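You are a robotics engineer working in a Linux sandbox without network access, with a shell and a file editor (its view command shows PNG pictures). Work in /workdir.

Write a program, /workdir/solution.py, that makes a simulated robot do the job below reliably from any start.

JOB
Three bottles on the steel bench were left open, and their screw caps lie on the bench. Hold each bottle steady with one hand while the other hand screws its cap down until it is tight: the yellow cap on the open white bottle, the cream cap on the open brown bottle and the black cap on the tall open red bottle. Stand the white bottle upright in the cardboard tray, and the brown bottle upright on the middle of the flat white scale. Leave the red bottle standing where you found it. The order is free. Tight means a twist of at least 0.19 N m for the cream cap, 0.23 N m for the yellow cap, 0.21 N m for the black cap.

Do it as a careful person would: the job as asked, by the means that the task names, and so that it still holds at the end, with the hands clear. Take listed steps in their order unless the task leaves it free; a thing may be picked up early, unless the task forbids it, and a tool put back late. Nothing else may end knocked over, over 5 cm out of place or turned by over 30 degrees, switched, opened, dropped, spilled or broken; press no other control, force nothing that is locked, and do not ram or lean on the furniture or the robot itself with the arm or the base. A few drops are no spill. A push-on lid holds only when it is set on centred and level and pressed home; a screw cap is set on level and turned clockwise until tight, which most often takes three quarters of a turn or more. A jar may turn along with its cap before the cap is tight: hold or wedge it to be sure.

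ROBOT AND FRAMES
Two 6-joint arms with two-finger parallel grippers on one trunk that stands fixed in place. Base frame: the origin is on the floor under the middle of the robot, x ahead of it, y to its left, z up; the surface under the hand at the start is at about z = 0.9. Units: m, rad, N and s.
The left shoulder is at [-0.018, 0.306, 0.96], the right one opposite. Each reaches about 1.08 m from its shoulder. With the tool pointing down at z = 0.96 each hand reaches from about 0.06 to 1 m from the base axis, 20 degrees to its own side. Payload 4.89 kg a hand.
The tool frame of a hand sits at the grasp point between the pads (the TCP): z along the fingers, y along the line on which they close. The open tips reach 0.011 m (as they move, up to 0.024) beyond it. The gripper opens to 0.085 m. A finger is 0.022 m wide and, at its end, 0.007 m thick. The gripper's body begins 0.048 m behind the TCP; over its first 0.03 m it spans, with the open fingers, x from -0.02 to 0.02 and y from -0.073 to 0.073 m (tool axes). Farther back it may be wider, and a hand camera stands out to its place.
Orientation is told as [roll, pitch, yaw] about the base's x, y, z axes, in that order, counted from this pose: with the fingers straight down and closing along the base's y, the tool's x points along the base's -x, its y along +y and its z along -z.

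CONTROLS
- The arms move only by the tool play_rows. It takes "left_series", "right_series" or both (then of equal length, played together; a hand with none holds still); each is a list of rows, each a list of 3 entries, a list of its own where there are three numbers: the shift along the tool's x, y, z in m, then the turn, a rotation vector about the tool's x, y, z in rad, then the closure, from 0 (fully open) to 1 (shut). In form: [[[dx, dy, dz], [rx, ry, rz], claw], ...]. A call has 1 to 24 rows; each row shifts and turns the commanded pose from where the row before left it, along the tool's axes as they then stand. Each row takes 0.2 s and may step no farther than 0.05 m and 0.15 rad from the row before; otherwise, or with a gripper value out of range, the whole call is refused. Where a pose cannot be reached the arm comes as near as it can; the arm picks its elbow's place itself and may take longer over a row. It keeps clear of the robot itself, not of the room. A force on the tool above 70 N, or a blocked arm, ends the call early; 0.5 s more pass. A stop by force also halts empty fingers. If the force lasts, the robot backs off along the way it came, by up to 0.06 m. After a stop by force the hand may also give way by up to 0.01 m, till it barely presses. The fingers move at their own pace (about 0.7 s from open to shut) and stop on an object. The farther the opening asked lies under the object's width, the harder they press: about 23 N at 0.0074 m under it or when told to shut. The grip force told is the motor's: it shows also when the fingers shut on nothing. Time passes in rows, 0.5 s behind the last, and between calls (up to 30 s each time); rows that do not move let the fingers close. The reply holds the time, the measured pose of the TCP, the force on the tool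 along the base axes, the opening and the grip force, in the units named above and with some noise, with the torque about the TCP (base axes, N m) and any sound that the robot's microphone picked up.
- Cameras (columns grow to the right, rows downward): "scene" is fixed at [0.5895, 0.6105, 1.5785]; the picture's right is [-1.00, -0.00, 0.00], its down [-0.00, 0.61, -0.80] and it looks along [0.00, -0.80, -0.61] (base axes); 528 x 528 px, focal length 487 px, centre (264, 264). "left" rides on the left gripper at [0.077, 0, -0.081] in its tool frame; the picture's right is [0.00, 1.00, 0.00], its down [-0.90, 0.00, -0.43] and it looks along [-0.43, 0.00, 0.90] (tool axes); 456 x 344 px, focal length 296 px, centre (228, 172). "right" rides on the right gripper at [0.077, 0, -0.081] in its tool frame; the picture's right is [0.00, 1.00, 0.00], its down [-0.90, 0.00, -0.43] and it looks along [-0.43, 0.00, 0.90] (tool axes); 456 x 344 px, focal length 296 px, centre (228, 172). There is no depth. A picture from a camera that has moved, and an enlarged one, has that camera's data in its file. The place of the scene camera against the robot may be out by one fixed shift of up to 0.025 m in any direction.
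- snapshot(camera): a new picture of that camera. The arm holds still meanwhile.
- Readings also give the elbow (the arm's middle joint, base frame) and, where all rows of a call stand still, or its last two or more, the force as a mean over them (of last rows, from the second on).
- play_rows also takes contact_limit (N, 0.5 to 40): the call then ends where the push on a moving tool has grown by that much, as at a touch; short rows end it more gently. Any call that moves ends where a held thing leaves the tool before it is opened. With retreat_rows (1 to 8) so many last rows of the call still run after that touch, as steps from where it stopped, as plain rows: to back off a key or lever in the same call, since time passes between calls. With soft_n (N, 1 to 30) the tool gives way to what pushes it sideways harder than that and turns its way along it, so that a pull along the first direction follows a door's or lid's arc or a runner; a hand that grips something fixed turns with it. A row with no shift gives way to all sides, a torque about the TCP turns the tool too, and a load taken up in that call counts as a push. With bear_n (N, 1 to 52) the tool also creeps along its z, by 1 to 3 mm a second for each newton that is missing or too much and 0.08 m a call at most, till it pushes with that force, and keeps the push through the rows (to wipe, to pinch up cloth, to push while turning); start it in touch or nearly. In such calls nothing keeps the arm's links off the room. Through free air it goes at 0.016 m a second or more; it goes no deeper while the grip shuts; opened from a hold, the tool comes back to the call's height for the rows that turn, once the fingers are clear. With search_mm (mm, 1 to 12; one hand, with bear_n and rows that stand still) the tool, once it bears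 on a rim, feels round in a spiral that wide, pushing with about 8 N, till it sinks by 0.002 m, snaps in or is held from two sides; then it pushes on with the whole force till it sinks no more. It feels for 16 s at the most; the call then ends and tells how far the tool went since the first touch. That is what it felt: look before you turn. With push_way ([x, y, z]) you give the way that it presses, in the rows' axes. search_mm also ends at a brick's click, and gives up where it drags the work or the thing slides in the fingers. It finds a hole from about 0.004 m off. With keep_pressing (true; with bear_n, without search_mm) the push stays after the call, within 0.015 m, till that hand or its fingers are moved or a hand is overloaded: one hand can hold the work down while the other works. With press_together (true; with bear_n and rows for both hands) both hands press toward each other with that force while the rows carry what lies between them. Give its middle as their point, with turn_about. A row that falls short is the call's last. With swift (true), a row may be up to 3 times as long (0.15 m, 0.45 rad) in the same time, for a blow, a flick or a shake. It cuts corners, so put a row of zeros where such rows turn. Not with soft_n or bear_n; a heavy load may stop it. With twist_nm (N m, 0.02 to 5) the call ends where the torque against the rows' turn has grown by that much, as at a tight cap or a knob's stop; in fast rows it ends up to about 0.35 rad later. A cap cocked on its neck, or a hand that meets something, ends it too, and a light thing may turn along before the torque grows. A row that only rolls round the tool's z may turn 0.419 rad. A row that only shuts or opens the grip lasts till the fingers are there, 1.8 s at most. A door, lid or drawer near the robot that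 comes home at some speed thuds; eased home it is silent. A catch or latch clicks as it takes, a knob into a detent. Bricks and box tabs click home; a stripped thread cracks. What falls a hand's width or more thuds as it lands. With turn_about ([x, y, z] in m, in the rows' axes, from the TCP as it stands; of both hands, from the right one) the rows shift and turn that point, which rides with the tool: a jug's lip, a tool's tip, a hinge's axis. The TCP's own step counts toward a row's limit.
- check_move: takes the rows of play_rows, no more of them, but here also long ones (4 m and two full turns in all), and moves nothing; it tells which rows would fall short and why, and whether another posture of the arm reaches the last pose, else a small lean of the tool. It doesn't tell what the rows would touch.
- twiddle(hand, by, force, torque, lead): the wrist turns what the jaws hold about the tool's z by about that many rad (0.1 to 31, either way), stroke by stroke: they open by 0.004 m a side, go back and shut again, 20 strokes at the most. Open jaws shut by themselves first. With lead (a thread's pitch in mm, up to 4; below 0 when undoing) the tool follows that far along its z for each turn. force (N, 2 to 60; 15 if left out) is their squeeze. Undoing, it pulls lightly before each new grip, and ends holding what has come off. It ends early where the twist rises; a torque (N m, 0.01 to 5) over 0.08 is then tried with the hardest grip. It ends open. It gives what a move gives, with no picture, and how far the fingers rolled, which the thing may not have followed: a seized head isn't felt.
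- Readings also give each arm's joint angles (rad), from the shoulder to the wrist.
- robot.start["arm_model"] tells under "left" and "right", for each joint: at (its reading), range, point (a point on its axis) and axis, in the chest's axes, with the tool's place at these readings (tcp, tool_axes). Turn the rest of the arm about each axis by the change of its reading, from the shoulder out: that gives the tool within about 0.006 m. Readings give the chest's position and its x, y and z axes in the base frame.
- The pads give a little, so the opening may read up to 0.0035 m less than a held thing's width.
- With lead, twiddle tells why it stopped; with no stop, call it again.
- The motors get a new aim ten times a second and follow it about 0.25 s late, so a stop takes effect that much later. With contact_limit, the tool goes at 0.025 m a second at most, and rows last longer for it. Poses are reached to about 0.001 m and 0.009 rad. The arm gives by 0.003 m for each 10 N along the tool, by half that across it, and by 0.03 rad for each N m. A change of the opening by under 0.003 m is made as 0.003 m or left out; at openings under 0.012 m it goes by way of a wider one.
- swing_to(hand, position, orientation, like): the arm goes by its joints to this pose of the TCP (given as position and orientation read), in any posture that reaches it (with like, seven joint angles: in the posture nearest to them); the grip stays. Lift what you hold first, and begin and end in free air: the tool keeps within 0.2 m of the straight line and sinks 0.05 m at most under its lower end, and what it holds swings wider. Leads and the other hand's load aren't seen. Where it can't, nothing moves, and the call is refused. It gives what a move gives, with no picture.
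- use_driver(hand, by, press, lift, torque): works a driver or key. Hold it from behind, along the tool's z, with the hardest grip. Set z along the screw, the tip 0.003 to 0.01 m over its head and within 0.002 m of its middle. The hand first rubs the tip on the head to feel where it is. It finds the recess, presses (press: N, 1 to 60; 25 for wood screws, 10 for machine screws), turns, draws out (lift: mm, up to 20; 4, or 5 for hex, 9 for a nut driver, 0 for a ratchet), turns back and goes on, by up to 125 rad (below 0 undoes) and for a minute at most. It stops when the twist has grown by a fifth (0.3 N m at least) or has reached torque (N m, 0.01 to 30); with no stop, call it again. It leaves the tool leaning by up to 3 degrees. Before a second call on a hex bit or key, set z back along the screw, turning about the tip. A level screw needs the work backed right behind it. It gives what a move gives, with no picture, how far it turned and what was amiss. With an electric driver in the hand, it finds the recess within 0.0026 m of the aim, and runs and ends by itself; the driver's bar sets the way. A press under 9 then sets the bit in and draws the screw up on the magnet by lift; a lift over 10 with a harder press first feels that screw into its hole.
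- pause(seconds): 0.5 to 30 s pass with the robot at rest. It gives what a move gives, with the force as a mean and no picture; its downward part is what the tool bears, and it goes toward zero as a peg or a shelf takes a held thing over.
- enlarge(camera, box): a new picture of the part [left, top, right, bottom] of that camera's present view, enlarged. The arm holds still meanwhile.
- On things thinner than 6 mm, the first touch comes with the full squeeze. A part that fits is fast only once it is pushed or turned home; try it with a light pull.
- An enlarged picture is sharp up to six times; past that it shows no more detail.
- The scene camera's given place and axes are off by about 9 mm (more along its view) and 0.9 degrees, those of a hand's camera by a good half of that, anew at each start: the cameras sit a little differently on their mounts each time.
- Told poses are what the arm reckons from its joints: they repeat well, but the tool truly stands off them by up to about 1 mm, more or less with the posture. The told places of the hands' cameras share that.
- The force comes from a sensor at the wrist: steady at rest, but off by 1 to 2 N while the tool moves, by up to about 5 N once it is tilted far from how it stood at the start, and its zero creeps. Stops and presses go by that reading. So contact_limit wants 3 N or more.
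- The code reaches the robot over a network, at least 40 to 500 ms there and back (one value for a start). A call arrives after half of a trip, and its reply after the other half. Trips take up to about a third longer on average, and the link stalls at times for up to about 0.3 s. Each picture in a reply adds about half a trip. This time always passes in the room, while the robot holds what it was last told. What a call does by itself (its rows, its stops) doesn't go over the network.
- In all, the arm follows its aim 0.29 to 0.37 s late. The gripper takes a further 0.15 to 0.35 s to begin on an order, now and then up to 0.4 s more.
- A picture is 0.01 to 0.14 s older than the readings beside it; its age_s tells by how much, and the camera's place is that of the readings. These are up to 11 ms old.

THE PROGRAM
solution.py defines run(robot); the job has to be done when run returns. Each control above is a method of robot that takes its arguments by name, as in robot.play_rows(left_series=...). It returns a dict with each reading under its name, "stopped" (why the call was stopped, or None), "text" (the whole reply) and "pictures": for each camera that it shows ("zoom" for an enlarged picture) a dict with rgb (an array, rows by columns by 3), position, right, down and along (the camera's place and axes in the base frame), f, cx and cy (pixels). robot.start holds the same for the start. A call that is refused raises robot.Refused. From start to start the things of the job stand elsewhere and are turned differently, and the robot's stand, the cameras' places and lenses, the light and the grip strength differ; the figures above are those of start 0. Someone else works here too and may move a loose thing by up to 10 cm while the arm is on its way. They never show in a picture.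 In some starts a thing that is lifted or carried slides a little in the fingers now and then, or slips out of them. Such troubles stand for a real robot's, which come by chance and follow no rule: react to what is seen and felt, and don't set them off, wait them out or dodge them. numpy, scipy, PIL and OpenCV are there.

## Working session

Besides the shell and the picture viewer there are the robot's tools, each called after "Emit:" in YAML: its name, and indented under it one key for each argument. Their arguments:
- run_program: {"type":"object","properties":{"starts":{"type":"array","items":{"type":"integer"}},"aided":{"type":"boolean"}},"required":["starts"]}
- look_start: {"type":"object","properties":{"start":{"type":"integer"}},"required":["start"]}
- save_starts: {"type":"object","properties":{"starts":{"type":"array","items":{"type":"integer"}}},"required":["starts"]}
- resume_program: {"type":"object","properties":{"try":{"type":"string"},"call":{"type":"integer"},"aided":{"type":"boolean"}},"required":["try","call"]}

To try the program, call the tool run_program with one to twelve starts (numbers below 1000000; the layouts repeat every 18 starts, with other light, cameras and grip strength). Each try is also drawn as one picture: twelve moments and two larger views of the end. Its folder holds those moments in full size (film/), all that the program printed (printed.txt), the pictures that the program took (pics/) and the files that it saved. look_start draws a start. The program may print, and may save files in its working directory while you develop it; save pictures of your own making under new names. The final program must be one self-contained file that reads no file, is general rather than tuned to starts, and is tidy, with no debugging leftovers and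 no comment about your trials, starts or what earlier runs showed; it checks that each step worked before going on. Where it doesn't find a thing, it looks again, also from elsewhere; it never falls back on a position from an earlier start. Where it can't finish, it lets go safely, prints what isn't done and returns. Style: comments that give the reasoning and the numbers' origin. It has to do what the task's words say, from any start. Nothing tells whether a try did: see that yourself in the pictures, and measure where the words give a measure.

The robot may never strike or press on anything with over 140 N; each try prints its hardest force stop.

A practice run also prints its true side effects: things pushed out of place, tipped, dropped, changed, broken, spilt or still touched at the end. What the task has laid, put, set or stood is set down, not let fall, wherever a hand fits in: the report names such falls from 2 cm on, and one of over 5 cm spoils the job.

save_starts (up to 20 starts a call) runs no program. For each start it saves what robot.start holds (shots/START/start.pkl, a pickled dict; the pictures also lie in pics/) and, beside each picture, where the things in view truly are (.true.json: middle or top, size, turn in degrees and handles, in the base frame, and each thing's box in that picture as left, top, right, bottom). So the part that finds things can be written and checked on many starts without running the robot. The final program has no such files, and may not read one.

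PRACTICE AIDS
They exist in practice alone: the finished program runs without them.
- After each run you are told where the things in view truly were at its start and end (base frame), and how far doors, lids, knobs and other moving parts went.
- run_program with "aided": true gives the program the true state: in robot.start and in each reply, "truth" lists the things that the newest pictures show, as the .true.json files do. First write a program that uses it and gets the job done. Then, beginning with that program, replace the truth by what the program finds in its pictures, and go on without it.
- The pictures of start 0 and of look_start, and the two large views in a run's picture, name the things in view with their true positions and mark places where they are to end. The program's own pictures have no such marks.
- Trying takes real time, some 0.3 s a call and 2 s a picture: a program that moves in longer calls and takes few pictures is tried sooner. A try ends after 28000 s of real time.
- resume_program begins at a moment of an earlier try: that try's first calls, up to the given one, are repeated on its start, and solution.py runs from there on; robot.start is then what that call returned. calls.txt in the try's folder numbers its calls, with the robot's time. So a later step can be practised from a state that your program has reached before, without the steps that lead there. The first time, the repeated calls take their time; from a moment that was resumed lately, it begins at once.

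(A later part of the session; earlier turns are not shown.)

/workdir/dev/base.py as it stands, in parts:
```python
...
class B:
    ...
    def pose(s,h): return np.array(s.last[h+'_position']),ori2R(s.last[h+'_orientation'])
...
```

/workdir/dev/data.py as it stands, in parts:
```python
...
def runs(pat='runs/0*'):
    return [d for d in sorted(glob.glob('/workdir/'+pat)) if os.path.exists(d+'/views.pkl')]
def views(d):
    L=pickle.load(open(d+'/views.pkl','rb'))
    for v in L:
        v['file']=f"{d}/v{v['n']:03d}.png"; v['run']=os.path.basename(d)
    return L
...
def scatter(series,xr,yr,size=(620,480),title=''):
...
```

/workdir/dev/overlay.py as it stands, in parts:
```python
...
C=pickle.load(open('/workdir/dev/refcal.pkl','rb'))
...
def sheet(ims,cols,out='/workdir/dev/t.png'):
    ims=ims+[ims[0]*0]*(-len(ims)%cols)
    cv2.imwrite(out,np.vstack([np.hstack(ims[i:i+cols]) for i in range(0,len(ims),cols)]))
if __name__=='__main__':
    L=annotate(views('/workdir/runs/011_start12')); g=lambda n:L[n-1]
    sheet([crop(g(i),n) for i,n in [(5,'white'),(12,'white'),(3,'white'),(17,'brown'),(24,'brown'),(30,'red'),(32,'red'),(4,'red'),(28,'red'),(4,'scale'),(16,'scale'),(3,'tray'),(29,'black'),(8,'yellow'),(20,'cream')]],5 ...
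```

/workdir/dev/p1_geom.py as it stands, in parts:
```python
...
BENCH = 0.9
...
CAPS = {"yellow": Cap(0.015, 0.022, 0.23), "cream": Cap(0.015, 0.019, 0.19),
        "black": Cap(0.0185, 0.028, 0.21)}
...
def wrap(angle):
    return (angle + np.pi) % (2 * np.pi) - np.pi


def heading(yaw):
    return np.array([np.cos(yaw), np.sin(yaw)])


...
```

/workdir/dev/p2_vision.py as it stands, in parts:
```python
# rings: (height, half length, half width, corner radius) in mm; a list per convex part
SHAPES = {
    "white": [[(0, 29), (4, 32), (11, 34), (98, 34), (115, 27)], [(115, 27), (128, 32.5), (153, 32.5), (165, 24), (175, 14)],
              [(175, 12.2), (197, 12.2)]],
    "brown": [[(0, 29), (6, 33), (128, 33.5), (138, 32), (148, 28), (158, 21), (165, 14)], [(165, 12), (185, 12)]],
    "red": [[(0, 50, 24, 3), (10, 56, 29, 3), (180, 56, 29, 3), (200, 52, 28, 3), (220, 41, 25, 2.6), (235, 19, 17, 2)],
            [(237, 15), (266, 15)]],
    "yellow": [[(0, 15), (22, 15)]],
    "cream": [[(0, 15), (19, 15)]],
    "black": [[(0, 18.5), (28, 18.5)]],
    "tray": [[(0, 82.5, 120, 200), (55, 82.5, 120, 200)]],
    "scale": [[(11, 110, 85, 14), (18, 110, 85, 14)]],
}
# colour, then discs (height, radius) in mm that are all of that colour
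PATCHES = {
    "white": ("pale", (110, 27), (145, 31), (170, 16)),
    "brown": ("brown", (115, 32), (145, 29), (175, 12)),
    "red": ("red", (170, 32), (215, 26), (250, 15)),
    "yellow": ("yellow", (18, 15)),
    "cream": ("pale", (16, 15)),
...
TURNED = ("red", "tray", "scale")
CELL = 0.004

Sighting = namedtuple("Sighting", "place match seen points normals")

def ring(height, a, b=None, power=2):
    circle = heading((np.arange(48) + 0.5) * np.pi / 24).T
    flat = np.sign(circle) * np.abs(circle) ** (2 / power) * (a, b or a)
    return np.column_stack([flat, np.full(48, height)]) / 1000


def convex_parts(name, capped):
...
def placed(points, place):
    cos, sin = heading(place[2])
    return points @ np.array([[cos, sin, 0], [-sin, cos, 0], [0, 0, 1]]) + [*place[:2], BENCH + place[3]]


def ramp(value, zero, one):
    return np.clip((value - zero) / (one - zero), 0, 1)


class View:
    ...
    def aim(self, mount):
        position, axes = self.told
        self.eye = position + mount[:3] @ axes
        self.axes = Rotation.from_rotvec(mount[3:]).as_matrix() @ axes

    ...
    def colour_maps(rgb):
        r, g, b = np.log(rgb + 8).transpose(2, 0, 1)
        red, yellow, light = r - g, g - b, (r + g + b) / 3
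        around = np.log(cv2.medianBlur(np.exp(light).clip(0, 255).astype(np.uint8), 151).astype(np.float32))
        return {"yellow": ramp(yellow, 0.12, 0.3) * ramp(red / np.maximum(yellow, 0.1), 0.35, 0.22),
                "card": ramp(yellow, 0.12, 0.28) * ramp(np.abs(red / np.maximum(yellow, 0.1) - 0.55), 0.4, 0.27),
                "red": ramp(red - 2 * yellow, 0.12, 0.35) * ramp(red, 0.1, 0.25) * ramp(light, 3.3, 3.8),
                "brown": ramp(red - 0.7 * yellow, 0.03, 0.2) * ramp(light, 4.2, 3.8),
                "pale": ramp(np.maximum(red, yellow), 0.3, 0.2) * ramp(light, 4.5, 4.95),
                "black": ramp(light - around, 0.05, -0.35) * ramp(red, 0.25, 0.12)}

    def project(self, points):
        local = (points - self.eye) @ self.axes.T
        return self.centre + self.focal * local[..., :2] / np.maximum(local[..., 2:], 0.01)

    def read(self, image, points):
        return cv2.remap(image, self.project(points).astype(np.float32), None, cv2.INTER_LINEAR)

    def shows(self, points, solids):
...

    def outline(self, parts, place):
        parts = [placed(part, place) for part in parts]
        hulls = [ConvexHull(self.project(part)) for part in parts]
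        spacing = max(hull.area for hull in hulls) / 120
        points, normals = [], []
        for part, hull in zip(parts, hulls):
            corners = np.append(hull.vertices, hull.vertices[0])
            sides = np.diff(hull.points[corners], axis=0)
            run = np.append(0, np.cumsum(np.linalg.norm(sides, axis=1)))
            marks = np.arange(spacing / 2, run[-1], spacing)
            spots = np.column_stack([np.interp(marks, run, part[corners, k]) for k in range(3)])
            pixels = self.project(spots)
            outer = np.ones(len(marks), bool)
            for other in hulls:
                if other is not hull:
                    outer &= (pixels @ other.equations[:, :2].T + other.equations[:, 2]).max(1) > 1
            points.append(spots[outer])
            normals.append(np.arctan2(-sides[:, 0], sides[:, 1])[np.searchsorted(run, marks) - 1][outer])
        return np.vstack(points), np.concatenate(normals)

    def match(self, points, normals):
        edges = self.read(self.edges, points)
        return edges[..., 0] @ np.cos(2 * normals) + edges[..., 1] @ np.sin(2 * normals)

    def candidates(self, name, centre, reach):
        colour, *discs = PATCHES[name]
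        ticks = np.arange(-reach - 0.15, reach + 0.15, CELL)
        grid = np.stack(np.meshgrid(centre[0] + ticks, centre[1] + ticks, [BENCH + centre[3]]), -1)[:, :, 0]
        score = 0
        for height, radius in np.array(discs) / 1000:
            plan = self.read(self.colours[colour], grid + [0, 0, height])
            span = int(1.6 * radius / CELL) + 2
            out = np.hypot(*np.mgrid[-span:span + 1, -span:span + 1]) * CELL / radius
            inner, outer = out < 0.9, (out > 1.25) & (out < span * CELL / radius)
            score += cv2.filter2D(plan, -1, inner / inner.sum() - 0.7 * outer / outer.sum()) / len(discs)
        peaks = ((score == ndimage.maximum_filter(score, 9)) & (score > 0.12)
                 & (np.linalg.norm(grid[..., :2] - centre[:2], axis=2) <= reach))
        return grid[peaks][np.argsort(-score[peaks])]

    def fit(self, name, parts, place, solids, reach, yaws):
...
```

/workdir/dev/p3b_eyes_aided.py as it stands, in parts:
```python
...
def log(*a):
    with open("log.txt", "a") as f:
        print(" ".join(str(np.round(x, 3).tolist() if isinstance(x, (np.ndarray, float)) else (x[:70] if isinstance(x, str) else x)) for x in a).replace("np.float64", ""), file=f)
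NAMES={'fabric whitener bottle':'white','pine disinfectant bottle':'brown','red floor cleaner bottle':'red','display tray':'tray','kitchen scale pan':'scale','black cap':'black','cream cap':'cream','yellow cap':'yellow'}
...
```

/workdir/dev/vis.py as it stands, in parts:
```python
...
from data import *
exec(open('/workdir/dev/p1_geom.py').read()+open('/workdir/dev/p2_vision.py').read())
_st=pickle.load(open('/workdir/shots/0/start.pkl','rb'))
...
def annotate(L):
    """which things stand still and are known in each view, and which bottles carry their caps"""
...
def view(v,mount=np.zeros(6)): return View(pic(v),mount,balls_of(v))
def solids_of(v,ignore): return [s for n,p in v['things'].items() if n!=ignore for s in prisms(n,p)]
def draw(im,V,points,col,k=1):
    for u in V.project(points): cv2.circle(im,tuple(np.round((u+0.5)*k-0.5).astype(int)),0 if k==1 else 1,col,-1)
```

```bash
cd /workdir/dev && python3 - <<'EOF'
s=open('p2_vision.py').read()
old=s[s.index("SHAPES = {"):s.index("# colour, then discs")]
s=s.replace(old,'''SHAPES = {
    "white": [[(0, 28), (4, 31.7), (12, 34.4), (100, 34.2), (115, 27)],
              [(115, 26), (129, 33.2), (153, 32.5), (165, 25), (175, 14)], [(175, 13), (197, 12.7)]],
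    "brown": [[(0, 28), (12, 34), (130, 33.5), (135, 32), (148, 28), (158, 21), (167, 13)], [(167, 12), (185, 12)]],
    "red": [[(0, 55, 24, 3), (25, 56, 29, 3.2), (179, 56, 29, 3), (194, 51.5, 28, 3), (220, 41, 24.5, 2.6), (238, 18)],
            [(238, 15), (266, 14.7)]],
    "yellow": [[(0, 15), (22, 15)]],
    "cream": [[(0, 15), (19, 15)]],
    "black": [[(0, 18.3), (28, 18.3)]],
    "tray": [[(0, 82.5, 120, 200), (55, 82.5, 120, 200)]],
    "scale": [[(13, 110, 85, 12), (18, 109, 85, 12)]],
}
''')
s+='''
    def filled(self, name, place, solids):
        colour, *discs = PATCHES[name]
        points = placed(np.vstack([ring(height, share * radius)[::4] for height, radius in discs
                                   for share in (0.3, 0.7)]), place)
        seen = self.shows(points, solids)
        return self.read(self.colours[colour], points[None])[0] @ seen / (seen.sum() + 1)

    def search(self, name, capped, solids, centre, reach):
        parts, found = convex_parts(name, capped), []
        spots = self.candidates(name, centre, reach)
        for spot in spots[self.shows(spots + [0, 0, PATCHES[name][1][0] / 1000], solids)][:6 if name in CAPS else 3]:
            sighting = self.fit(name, parts, np.array([*spot[:2], 0, centre[3]]), solids,
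                                PATCHES[name][1][1] / 2000, np.radians(np.arange(-90, 90, 6)))
            if sighting:
                found.append((sighting, self.filled(name, sighting.place, solids)))
        return found
'''
open('p2_vision.py','w').write(s)
EOF
(python3 refcal.py 'runs/01[01]_*' > /tmp/cal.txt; awk '{print $(NF-1)}' /tmp/cal.txt | tr '\n' ' ') &
cat > evalfind.py <<'EOF'
from vis import *
import time
out=[]; T={}
for d in runs(sys.argv[1]):
    L=annotate(views(d))
    for v in L:
        if not v['tag'].startswith(tuple(sys.argv[2].split(','))): continue
        V=view(v)
        for n in SHAPES:
            p=v['things'].get(n); 
            if p is None and n not in CAPS and v['n']<5: p=L[3]['things'].get(n)
            if p is None and v['n']<5: p=L[4]['things'].get(n,L[8]['things'].get(n))
            t=time.time()
            found=V.search(n,n in v['capped'],solids_of(v,n),np.array([0.72,0,0,0 if p is None else p[3]]),0.62)
            T[n]=T.get(n,[])+[time.time()-t]
            vis=0
            if p is not None:
                pts,_=V.outline(convex_parts(n,n in v['capped']),p); vis=V.shows(pts,solids_of(v,n)).mean()
            out.append(dict(run=v['run'],n=v['n'],tag=v['tag'],name=n,vis=vis,found=[(s.match,s.seen,f,9 if p is None else np.linalg.norm(s.place[:2]-p[:2]),0 if p is None else np.degrees(wrap(2*(s.place[2]-p[2]))/2),s.place) for s,f in found]))
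pickle.dump(out,open(sys.argv[3],'wb')); print({k:round(np.mean(x),2) for k,x in T.items()})
EOF
python3 evalfind.py 'runs/01[01]_*' start,survey /tmp/ev1.pkl; wait
cat > plotfind.py <<'EOF'
from vis import *
O=sum([pickle.load(open(f,'rb')) for f in sys.argv[1:]],[]); ims=[]
for n in SHAPES:
    R=[o for o in O if o['name']==n]; F=[f for o in R for f in o['found']]
    good=lambda f: f[3]<0.025 and (n not in TURNED or abs(f[4])<10)
    ims.append(scatter([([f[0] for f in F if not good(f)],[f[2] for f in F if not good(f)],(0,0,255)),([f[0] for f in F if good(f) and f[1]<0.6],[f[2] for f in F if good(f) and f[1]<0.6],(255,120,0)),([f[0] for f in F if good(f) and f[1]>=0.6],[f[2] for f in F if good(f) and f[1]>=0.6],(0,160,0))],(0,0.9),(-0.05,1.05),(400,330),n))
    miss=[(o['run'],o['n'],round(o['vis'],2)) for o in R if o['vis']>0.7 and not any(good(f) for f in o['found'])]
    print(n,sum(o['vis']>0.7 for o in R),'missed',miss)
cv2.imwrite('t.png',np.vstack([np.hstack(ims[:4]),np.hstack(ims[4:])]))
EOF
python3 plotfind.py /tmp/ev1.pkl | sed 's/np.float64//g'
```

```text
0.68 0.49 0.88 0.28 0.57 0.41 0.63 0.49 0.46 0.55 0.73 0.48 0.42 0.64 0.4 0.67 0.3 0.42 0.37 1.52 0.4 0.84 0.26 0.57 0.47 0.79 0.65 0.63 0.63 0.94 0.77 0.58 0.4 0.84 0.56 0.89 {'white': np.float64(0.2), 'brown': np.float64(0.18), 'red': np.float64(0.87), 'yellow': np.float64(0.19), 'cream': np.float64(0.19), 'black': np.float64(0.2), 'tray': np.float64(0.73), 'scale': np.float64(1.35)}
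white 61 missed [('010_start0', 1, (1.0)), ('010_start3', 1, (1.0)), ('011_start11', 1, (1.0)), ('011_start12', 33, (0.78)), ('011_start16', 35, (0.91))]
brown 68 missed []
red 46 missed [('010_start0', 34, (1.0)), ('010_start4', 41, (1.0)), ('011_start15', 2, (0.78)), ('011_start17', 34, (1.0)), ('011_start7', 34, (1.0))]
yellow 53 missed []
cream 72 missed []
black 40 missed [('010_start1', 2, (1.0)), ('010_start1', 4, (1.0)), ('010_start2', 2, (1.0)), ('010_start3', 2, (1.0)), ('010_start4', 2, (1.0)), ('011_start10', 1, (1.0)), ('011_start10', 2, (1.0)), ('011_start11', 1, (1.0)), ('011_start11', 2, (1.0)), ('011_start12', 2, (1.0)), ('011_start13', 2, (1.0)), ('011_start13', 4, (1.0)), ('011_start14', 1, (1.0)), ('011_start14', 2, (1.0)), ('011_start14', 4, (1.0)), ('011_start15', 2, (1.0)), ('011_start15', 4, (1.0)), ('011_start16', 1, (0.72)), ('011_start19', 4, (1.0)), ('011_start7', 2, (1.0)), ('011_start8', 2, (1.0)), ('011_start9', 1, (1.0)), ('011_start9', 2, (1.0))]
tray 48 missed [('010_start0', 33, (0.71)), ('010_start2', 3, (1.0)), ('010_start4', 4, (0.81)), ('010_start4', 18, (0.81)), ('010_start6', 33, (0.91)), ('011_start11', 4, (0.79)), ('011_start14', 4, (0.72)), ('011_start15', 32, (0.78)), ('011_start8', 4, (0.83))]
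scale 38 missed [('010_start0', 34, (0.78)), ('010_start6', 33, (0.74)), ('011_start10', 35, (0.78)), ('011_start7', 34, (0.88)), ('011_start9', 35, (0.73))]
```

View /workdir/dev/t.png

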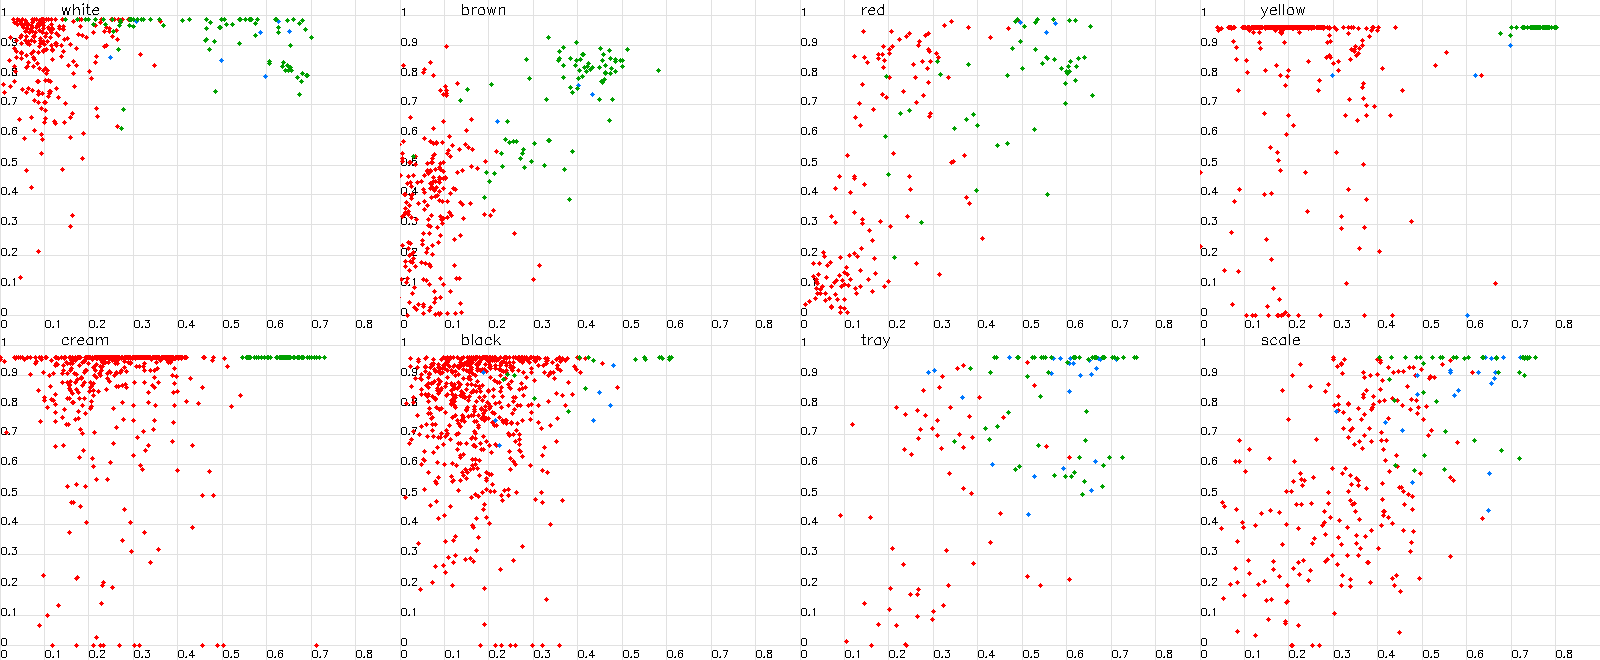

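```bash
cd /workdir/dev && cat > showfind.py <<'EOF'
from vis import *
from overlay import sheet
def show(run,n,name,mount=np.zeros(6)):
    L=annotate(views('/workdir/runs/'+run)); v=L[n-1]; V=view(v,mount); p=v['things'].get(name)
    im=cv2.imread(v['file']); col=cv2.cvtColor((V.colours[PATCHES[name][0]]*255).astype(np.uint8),cv2.COLOR_GRAY2BGR)
    for s,f in V.search(name,name in v['capped'],solids_of(v,name),np.array([0.72,0,0,0 if p is None else p[3]]),0.62):
        draw(im,V,s.points,(0,0,255)); cv2.putText(im,f'{s.match:.2f}',tuple(V.project(s.points).mean(0).astype(int)),0,0.4,(255,0,255))
    if p is not None: draw(col,V,V.outline(convex_parts(name,name in v['capped']),p)[0],(0,255,0))
    return np.hstack([im,col])
if __name__=='__main__':
    sheet([show(a.split(':')[0],int(a.split(':')[1]),a.split(':')[2]) for a in sys.argv[1:]],2)
EOF
python3 showfind.py 010_start1:4:black 011_start14:4:black 011_start9:2:black 010_start2:3:tray 010_start0:1:white 010_start0:34:red
```

```text
(no output)
```

View /workdir/dev/t.png

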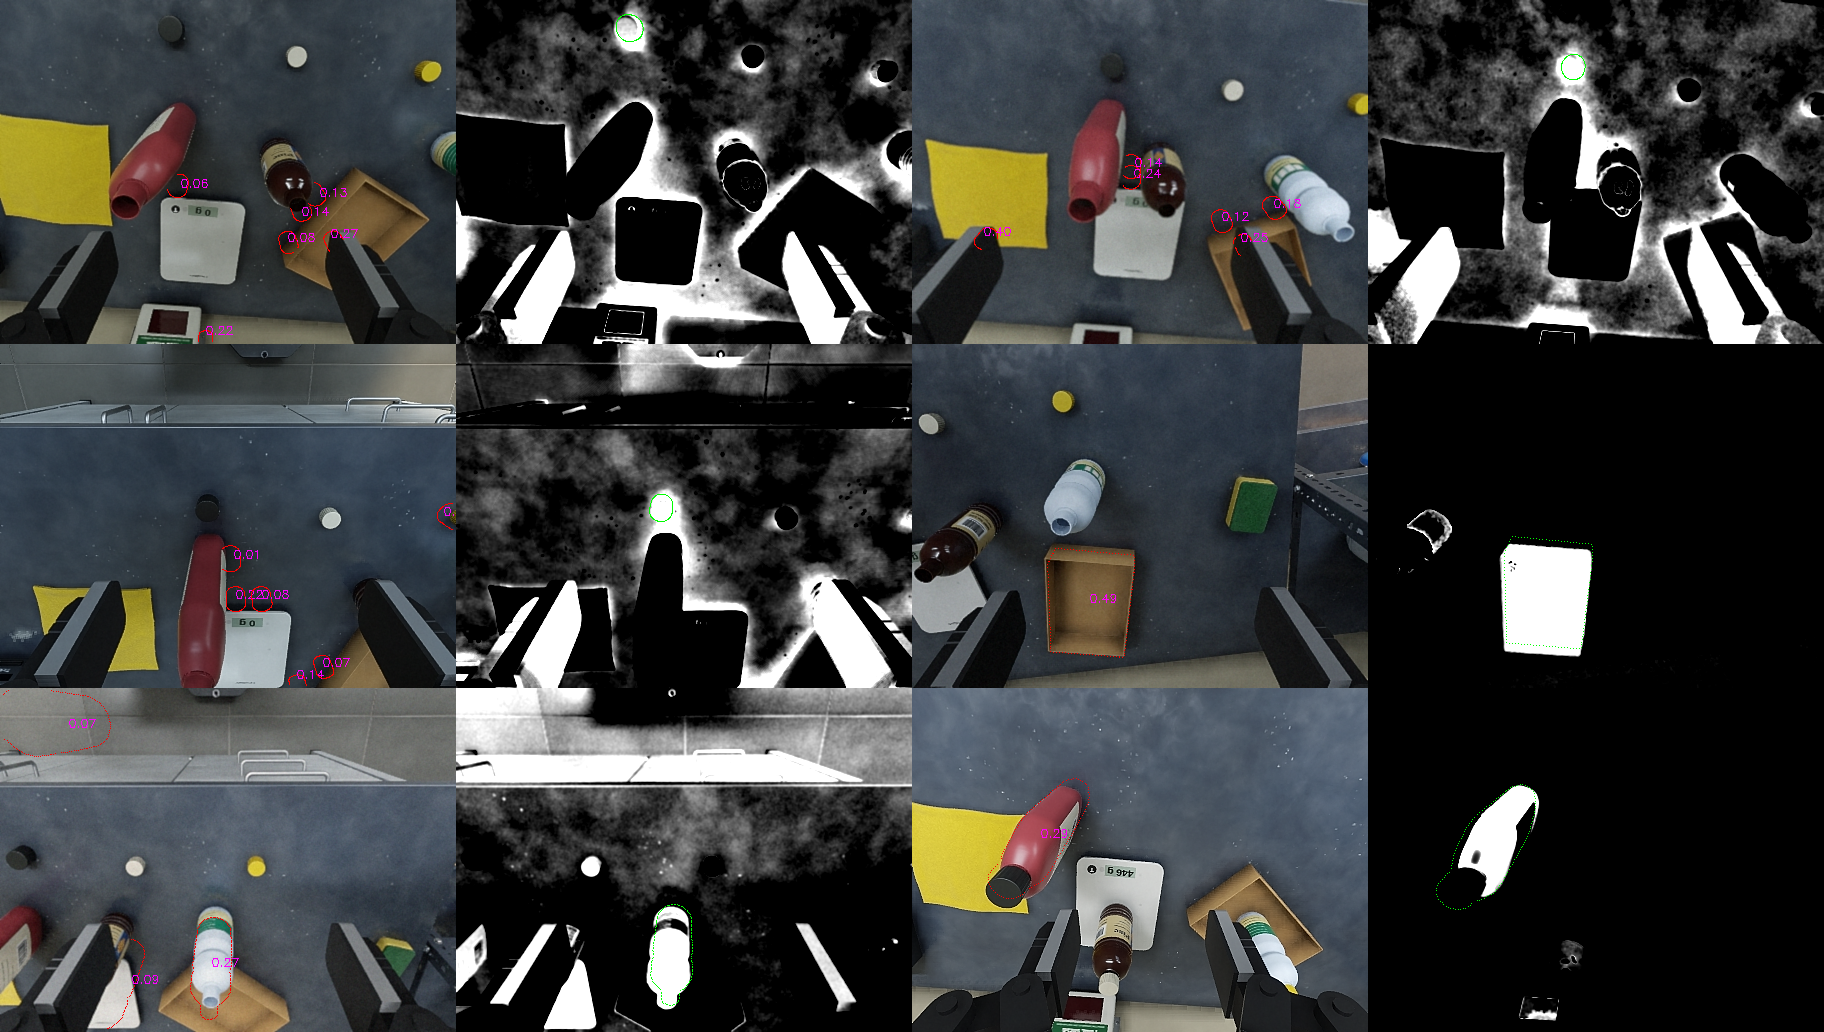

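```bash
cd /workdir/dev && cat > /tmp/pad.py <<'EOF'
import sys; sys.path.insert(0,'/workdir/dev')
from vis import *
from overlay import sheet,C
ims=[]
for run,n in (('011_start12',3),('011_start8',3),('011_start16',3),('010_start3',3)):
    v=annotate(views('/workdir/runs/'+run))[n-1]; V=view(v,C[(run,v['cam'])]); h=v['hands'][v['cam']]
    print(h['width'])
    im=cv2.imread(v['file']); k=3.5; M=np.array([[k,0,-k*325],[0,k,-k*205]])
    big=cv2.warpAffine(im,M,(460,490),flags=cv2.INTER_CUBIC); big=(255*(big/255.)**0.6).astype(np.uint8)
    w=h['width']/2; cs=np.array(list(itertools.product((-0.011,0.011),(w,w+0.007),(0.011,0.011-0.0375))))
    for a,b in itertools.combinations(cs,2):
        if (a!=b).sum()==1:
            for u in V.project(h['pose'][:3]+np.linspace(a,b,12)@h['axes'].T): cv2.circle(big,tuple(np.round(M@[*u,1]).astype(int)),1,(0,255,0),-1)
    ims.append(big)
sheet(ims,4)
EOF
python3 /tmp/pad.py
```

```text
0.0852
0.0851
0.0851
0.0851
```

View /workdir/dev/t.png

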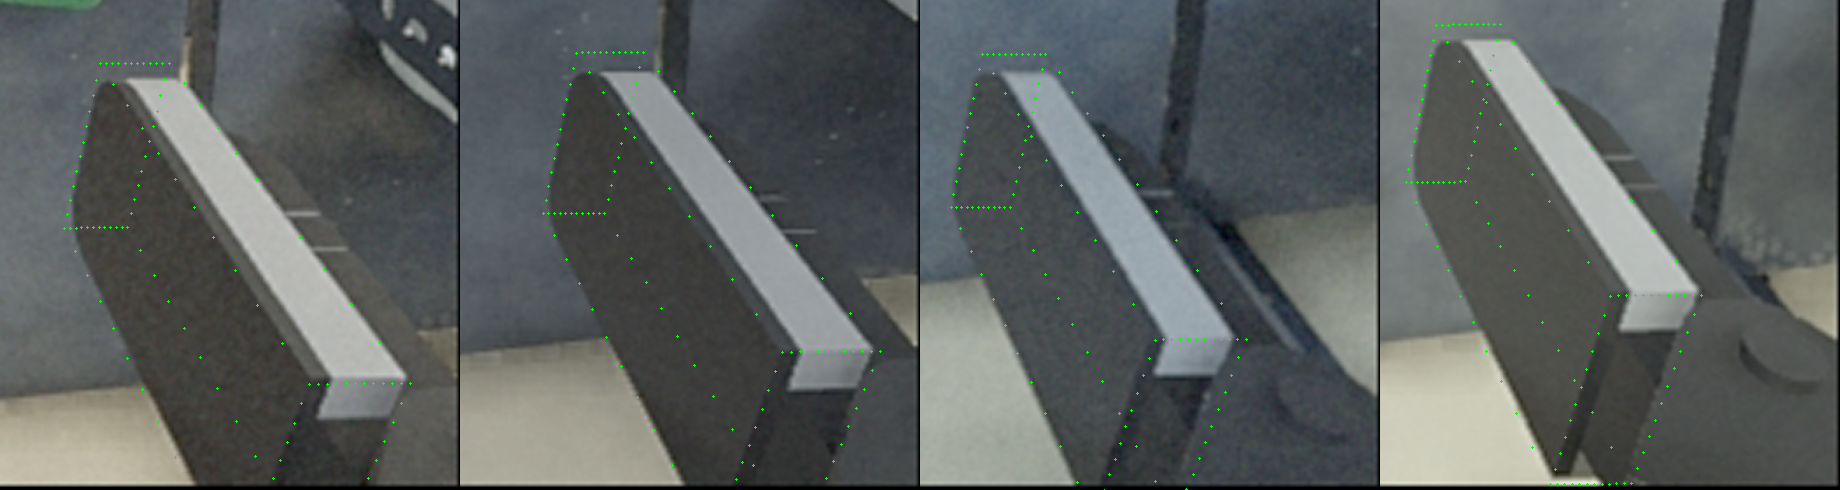

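```bash
cd /workdir/dev && python3 - <<'EOF'
s=open('p2_vision.py').read()
old=s[s.index("    def candidates(self"):]
s=s.replace(old,'''    def pad_offset(self, pose, axes, width):
        lines = np.array([[(x, side * (width / 2 + y), z) for x, y, z in line]
                          for line in PAD_EDGES / 1000 for side in (-1, 1)]) @ axes.T + pose[:3]
        points = np.linspace(lines[:, 0], lines[:, 1], 10)[1:-1].reshape(-1, 3)
        runs = np.diff(self.project(lines), axis=1)[:, 0]
        normals = np.tile(np.arctan2(-runs[:, 0], runs[:, 1]), 8)
        offset = np.zeros(3)
        for count, step in ((24, 0.0006), (5, 0.00015)):
            ticks = np.arange(-count, count + 1) * step
            offsets = offset + np.stack(np.meshgrid(ticks, ticks, 2 * ticks), -1)
            match = np.array([self.match(points - sheet.reshape(-1, 1, 3) @ self.axes, normals) for sheet in offsets])
            offset = offsets.reshape(-1, 3)[match.argmax()]
        return offset, match.max() / len(points)

    def candidates(self, name, centre, reach):
        colour, *discs = PATCHES[name]
        cell = 0.003 if name in CAPS else 0.006
        ticks = np.arange(-reach - 0.1, reach + 0.1, cell)
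        grid = np.stack(np.meshgrid(centre[0] + ticks, centre[1] + ticks, [BENCH + centre[3]]), -1)[:, :, 0]
        score = 0
        for height, radius in np.array(discs) / 1000:
            plan = self.read(self.colours[colour], grid + [0, 0, height])
            span = int(1.6 * radius / cell) + 1
            out = np.hypot(*np.mgrid[-span:span + 1, -span:span + 1]) * cell / radius
            inner, outer = out < 0.9, (out > 1.25) & (out < 1.6)
            score += cv2.filter2D(plan, -1, inner / inner.sum() - 0.5 * outer / outer.sum()) / len(discs)
        wanted = (score > 0.15) & (np.linalg.norm(grid[..., :2] - centre[:2], axis=2) <= reach)
        if name in CAPS and wanted.any():
            rim = self.project(grid[wanted][:, None] + ring(*SHAPES[name][0][-1])[::3])
            runs = np.roll(rim, 1, 1) - np.roll(rim, -1, 1)
            normals = 2 * np.arctan2(-runs[..., 0], runs[..., 1])
            edges = np.vstack([cv2.remap(self.edges, rows.astype(np.float32), None, cv2.INTER_LINEAR)
                               for rows in np.array_split(rim, 1 + len(rim) // 30000)])
            score[wanted] = (edges[..., 0] * np.cos(normals) + edges[..., 1] * np.sin(normals)).mean(1)
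        score[~wanted] = 0
        peaks = (score == ndimage.maximum_filter(score, 9)) & (score > 0.1)
        return grid[peaks][np.argsort(-score[peaks])]

    def fit(self, name, parts, place, solids, reach, yaws):
        pixel = np.linalg.norm(placed(parts[-1], place).mean(0) - self.eye) / self.focal
        for half, step, turns in ((max(reach, 6 * pixel), 1.5 * pixel, yaws - place[2]),
                                  (4 * pixel, 0.7 * pixel, np.radians(np.arange(-4, 5))),
                                  (0.6 * pixel, 0.15 * pixel, np.radians((-0.5, 0, 0.5)))):
            ticks = np.arange(-round(half / step), round(half / step) + 1) * step
            shifts = np.stack(np.meshgrid(ticks, ticks, [0.0]), -1).reshape(-1, 3)
            best = None
            for turn in turns if name in TURNED else [0.0]:
                trial = place + [0, 0, turn, 0]
                points, normals = self.outline(parts, trial)
                seen = self.shows(points, solids)
                if seen.mean() < 0.3:
                    continue
                points, normals = points[seen], normals[seen]
                match = self.match(points + shifts[:, None], normals) / (len(seen) * np.sqrt(seen.mean()))
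                shift = shifts[match.argmax()]
                if best is None or match.max() > best.match:
                    best = Sighting(trial + [*shift, 0], match.max(), seen.mean(), points + shift, normals)
            if best is None:
                return None
            place = best.place
        return best

    def filled(self, name, place, solids):
        colour, *discs = PATCHES[name]
        points = placed(np.vstack([ring(height, share * radius)[::4] for height, radius in discs
                                   for share in (0.3, 0.7)]), place)
        seen = self.shows(points, solids)
        return self.read(self.colours[colour], points[None])[0] @ seen / (seen.sum() + 1)

    def search(self, name, capped, solids, centre, reach):
        parts, found = convex_parts(name, capped), []
        spots = self.candidates(name, centre, reach)
        for spot in spots[self.shows(spots + [0, 0, PATCHES[name][1][0] / 1000], solids)][:4]:
            sighting = self.fit(name, parts, np.array([*spot[:2], 0, centre[3]]), solids,
                                0.0 if name in CAPS else 0.04, np.radians(np.arange(-90, 90, 7.5)))
            if sighting:
                found.append((sighting, self.filled(name, sighting.place, solids)))
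        return found
''')
s=s.replace('''CELL = 0.004
''','''PAD_EDGES = np.array([[(11, 1.3, 8.5), (11, 1.3, -26)], [(11, 6.4, 8.5), (11, 6.4, -26)],
                      [(11, 1.3, 8.7), (11, 6.4, 8.7)], [(7.5, 1.3, -26), (7.5, 6.4, -26)]])
''')
old=s[s.index("    def outline(self"):s.index("    def match(self")]
s=s.replace(old,'''    def outline(self, parts, place):
        parts = [placed(part, place) for part in parts]
        top = parts[-1][-48:]
        if self.eye[2] > top[0, 2] + 0.05:
            parts.append(top)
        hulls = [ConvexHull(self.project(part)) for part in parts]
        spacing = max(hull.area for hull in hulls) / 100
        points, normals = [], []
        for part, hull in zip(parts, hulls):
            corners = np.append(hull.vertices, hull.vertices[0])
            sides = np.diff(hull.points[corners], axis=0)
            run = np.append(0, np.cumsum(np.linalg.norm(sides, axis=1)))
            marks = np.arange(spacing / 2, run[-1], spacing)
            spots = np.column_stack([np.interp(marks, run, part[corners, k]) for k in range(3)])
            pixels = self.project(spots)
            outer = np.ones(len(marks), bool)
            for other in hulls:
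                if other is not hull and part is not top:
                    outer &= (pixels @ other.equations[:, :2].T + other.equations[:, 2]).max(1) > 0.3
            points.append(spots[outer])
            normals.append(np.arctan2(-sides[:, 0], sides[:, 1])[np.searchsorted(run, marks) - 1][outer])
        return np.vstack(points), np.concatenate(normals)

''')
s=s.replace('"black": ramp(light - around, 0.05, -0.35) * ramp(red, 0.25, 0.12)','"black": ramp(light - around, 0.3, -0.2) * ramp(np.maximum(red, yellow / 2), 0.25, 0.12)')
s=s.replace('"red": ("red", (170, 32), (215, 26), (250, 15))','"red": ("red", (150, 32), (190, 30), (225, 22))')
open('p2_vision.py','w').write(s)
EOF
cat > padcal.py <<'EOF'
from vis import *
import time
C=pickle.load(open('refcal.pkl','rb')); P={}; D=[]
for d in runs(sys.argv[1]):
    L=annotate(views(d))
    for v in L[:4]:
        V=view(v); h=v['hands'][v['cam']]; t=time.time()
        o,m=V.pad_offset(h['pose'],h['axes'],h['width']); k=(v['run'],v['cam'])
        if k not in P or m>P[k][1]: P[k]=(o,m)
        if k in C:
            V.aim(C[k]); X=V.eye+V.axes.T@np.array([0,0.03,0.1]); u=V.project(X); V.aim(np.append(o,[0,0,0])); 
            D.append([*(V.project(X)-u)/3,(o[2]-C[k][2])*1e3,m])
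            if v['n']<3 and len(D)<20: print(k,np.round(o*1e3,1),np.round(C[k][:3]*1e3,1),round(m,2),np.round(D[-1][:3],2),round(time.time()-t,2))
D=np.array(D); print('mean',D.mean(0).round(2),'sd',D.std(0).round(2),'max',np.abs(D).max(0).round(2),'min match',D[:,3].min())
f='padcal.pkl'; old=pickle.load(open(f,'rb')) if os.path.exists(f) else {}; old.update({k:np.append(o,[0,0,0]) for k,(o,m) in P.items()}); pickle.dump(old,open(f,'wb'))
EOF
python3 padcal.py 'runs/01[01]_*'
```

```text
('010_start0', 'left') [ 3.  -3.1  0.3] [ 3.  -3.  -0.1] 0.62 [0.27 0.08 0.43] 0.93
('010_start0', 'right') [-1.3 -3.3 -7.5] [-1.2 -3.  -8.7] 0.66 [0.52 1.26 1.21] 0.7
('010_start1', 'left') [-2.1 -2.2  8.4] [-2.2 -2.4  5.9] 0.68 [-0.19  1.08  2.5 ] 0.66
('010_start1', 'right') [ 2.8 -1.  -2.1] [ 3.1  1.2 -3.1] 0.6 [0.09 2.63 1.01] 0.64
('010_start2', 'left') [ 2.2 -3.  15.6] [-0.5 -3.3  8.6] 0.43 [-2.4   0.61  7.02] 0.67
('010_start2', 'right') [ 2.1  4.8 -2.7] [ 3.3  5.3 -4.4] 0.59 [0.53 0.95 1.68] 0.69
('010_start3', 'left') [-0.4  4.   1.2] [-1.4  4.  -0.6] 0.59 [-0.47  0.09  1.81] 0.67
('010_start3', 'right') [-1.5  3.4  3.3] [-0.2  5.   2. ] 0.54 [0.54 1.27 1.33] 0.65
('010_start4', 'left') [ 1.6  2.1 -1.2] [ 0.8  1.3 -2. ] 0.61 [-0.04 -0.14  0.78] 0.62
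('010_start4', 'right') [-3.3  4.6 15.3] [-4.2  4.9 13.7] 0.51 [-0.61  1.32  1.64] 0.64
mean [0.1 1.  1.1 0.6] sd [0.63 0.85 1.17 0.08] max [2.83 4.09 7.02 0.73] min match 0.3415422027468259
```

```bash
cd /workdir/dev && cat > padfit.py <<'EOF'
from vis import *
import vis
C=pickle.load(open('refcal.pkl','rb')); R=[]
for d in runs('runs/01[01]_*'):
    for v in annotate(views(d))[2:4]:
        V=view(v); V.colours=None; h=v['hands'][v['cam']]; o,m=V.pad_offset(h['pose'],h['axes'],h['width'])
        if m>0.5: R.append((V,h,o,C[(v['run'],v['cam'])]))
def edges(p):
    y1,y2,z1,z2,x2,yi=p
    return np.array([[(11,y1,z1),(11,y1,z2)],[(11,y2,z1),(11,y2,z2)],[(11,y1,z1),(11,y2,z1)],[(x2,y1,z2),(x2,y2,z2)]])
def sc(V,h,E,offs):
    lines=np.array([[(x,side*(h['width']/2+y),z) for x,y,z in line] for line in E/1000 for side in(-1,1)])@h['axes'].T+h['pose'][:3]
    pts=np.linspace(lines[:,0],lines[:,1],10)[1:-1].reshape(-1,3); runs_=np.diff(V.project(lines),axis=1)[:,0]
    nr=np.tile(np.arctan2(-runs_[:,0],runs_[:,1]),8)
    return V.match(pts-offs[:,None]@V.axes,nr)/len(nr)
t=np.arange(-3,4)*0.0002; G=np.stack(np.meshgrid(t,t,2*t),-1).reshape(-1,3)
for it,name in enumerate(('ref','free')):
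    def f(p):
        tot=0
        for V,h,o,c in R:
            V.aim(c); tot+=sc(V,h,edges(p),G if it else np.zeros((1,3))).max()
        return -tot/len(R)
    o=optimize.minimize(f,[1.3,6.4,8.5,-26,7.5,0] if it==0 else o.x,method='Powell',options=dict(xtol=0.02,ftol=1e-3,maxfev=300 if it else 1500)); print(name,o.x.round(2),o.fun)
EOF
python3 padfit.py
```

```text
ref [  1.24   6.37   7.28 -27.51   7.85   0.  ] -0.3143645556822413
free [  1.24   6.49   6.84 -27.62   7.64   0.  ] -0.6121419135435464
```

```bash
cd /workdir/dev && python3 - <<'EOF'
s=open('p2_vision.py').read()
old=s[s.index("PAD_EDGES = "):s.index("Sighting = ")]
s=s.replace(old,'''PAD_EDGES = np.array([[(11, 1.25, 7), (11, 1.25, -27.6)], [(11, 6.45, 7), (11, 6.45, -27.6)],
                      [(11, 1.25, 7), (11, 6.45, 7)], [(7.6, 1.25, -27.6), (7.6, 6.45, -27.6)]])

''')
open('p2_vision.py','w').write(s)
e=open('evalfind.py').read()
e=e.replace("V=view(v)","V=view(v,PC[(v['run'],v['cam'])])").replace("out=[]; T={}","out=[]; T={}; PC=pickle.load(open('padcal.pkl','rb'))")
open('evalfind.py','w').write(e)
EOF
python3 padcal.py 'runs/01[01]_*' | tail -1
cat > evalpin.py <<'EOF'
from vis import *
PC=pickle.load(open('padcal.pkl','rb')); D={}
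for d in runs(sys.argv[1]):
    for v in annotate(views(d)):
        if not v['tag'].startswith(('pin','calib')): continue
        n=v['tag'].split()[1]; p=v['things'][n]; V=view(v,PC[(v['run'],v['cam'])]); h=v['hands'][v['cam']]
        s=V.fit(n,convex_parts(n,n in v['capped']),p+[0.002,0.002,0.03,0],solids_of(v,n),0.008,p[2]+np.radians(np.arange(-8,9,4)))
        held=any(x['holds']==n for x in v['hands'].values())
        kind=n+(' side' if h['pose'][4]>0.8 else ' lean' if h['pose'][4]>0.2 else ' held' if held else '')
        if s is None: print('none',v['run'],v['n']); continue
        e=(s.place[:2]-p[:2])*1e3; yaw=h['pose'][3]
        D.setdefault(kind,[]).append((e@heading(yaw),e@heading(yaw+np.pi/2),s.match,s.seen,V.filled(n,s.place,solids_of(v,n)),np.degrees(wrap(s.place[2]-p[2])) if n=='red' else 0))
        if np.linalg.norm(e)>2.5 or s.match<0.25: print(v['run'],v['n'],kind,np.round(D[kind][-1],2))
for k,a in sorted(D.items()):
    a=np.array(a); print(k.ljust(12),len(a),'mean',a[:,:2].mean(0).round(2),'sd',a[:,:2].std(0).round(2),'match',np.percentile(a[:,2],[0,10,50]).round(2),'seen',a[:,3].min().round(2),'fill',a[:,4].min().round(2),'yaw',np.abs(a[:,5]).max().round(1))
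EOF
python3 evalpin.py 'runs/01[01]_*' > /tmp/pin.txt & python3 evalfind.py 'runs/01[01]_*' start,survey /tmp/ev1.pkl; wait; cat /tmp/pin.txt; python3 plotfind.py /tmp/ev1.pkl | sed 's/np.float64//g'
```

```text
mean [ 0.06 -0.08 -0.22  0.61] sd [0.55 0.83 1.03 0.07] max [2.37 2.94 5.82 0.75] min match 0.4150100394021362
Still running in the background as job /tmp/bash_jobs.1000/57fa3f970eaa (pid 2826).
```

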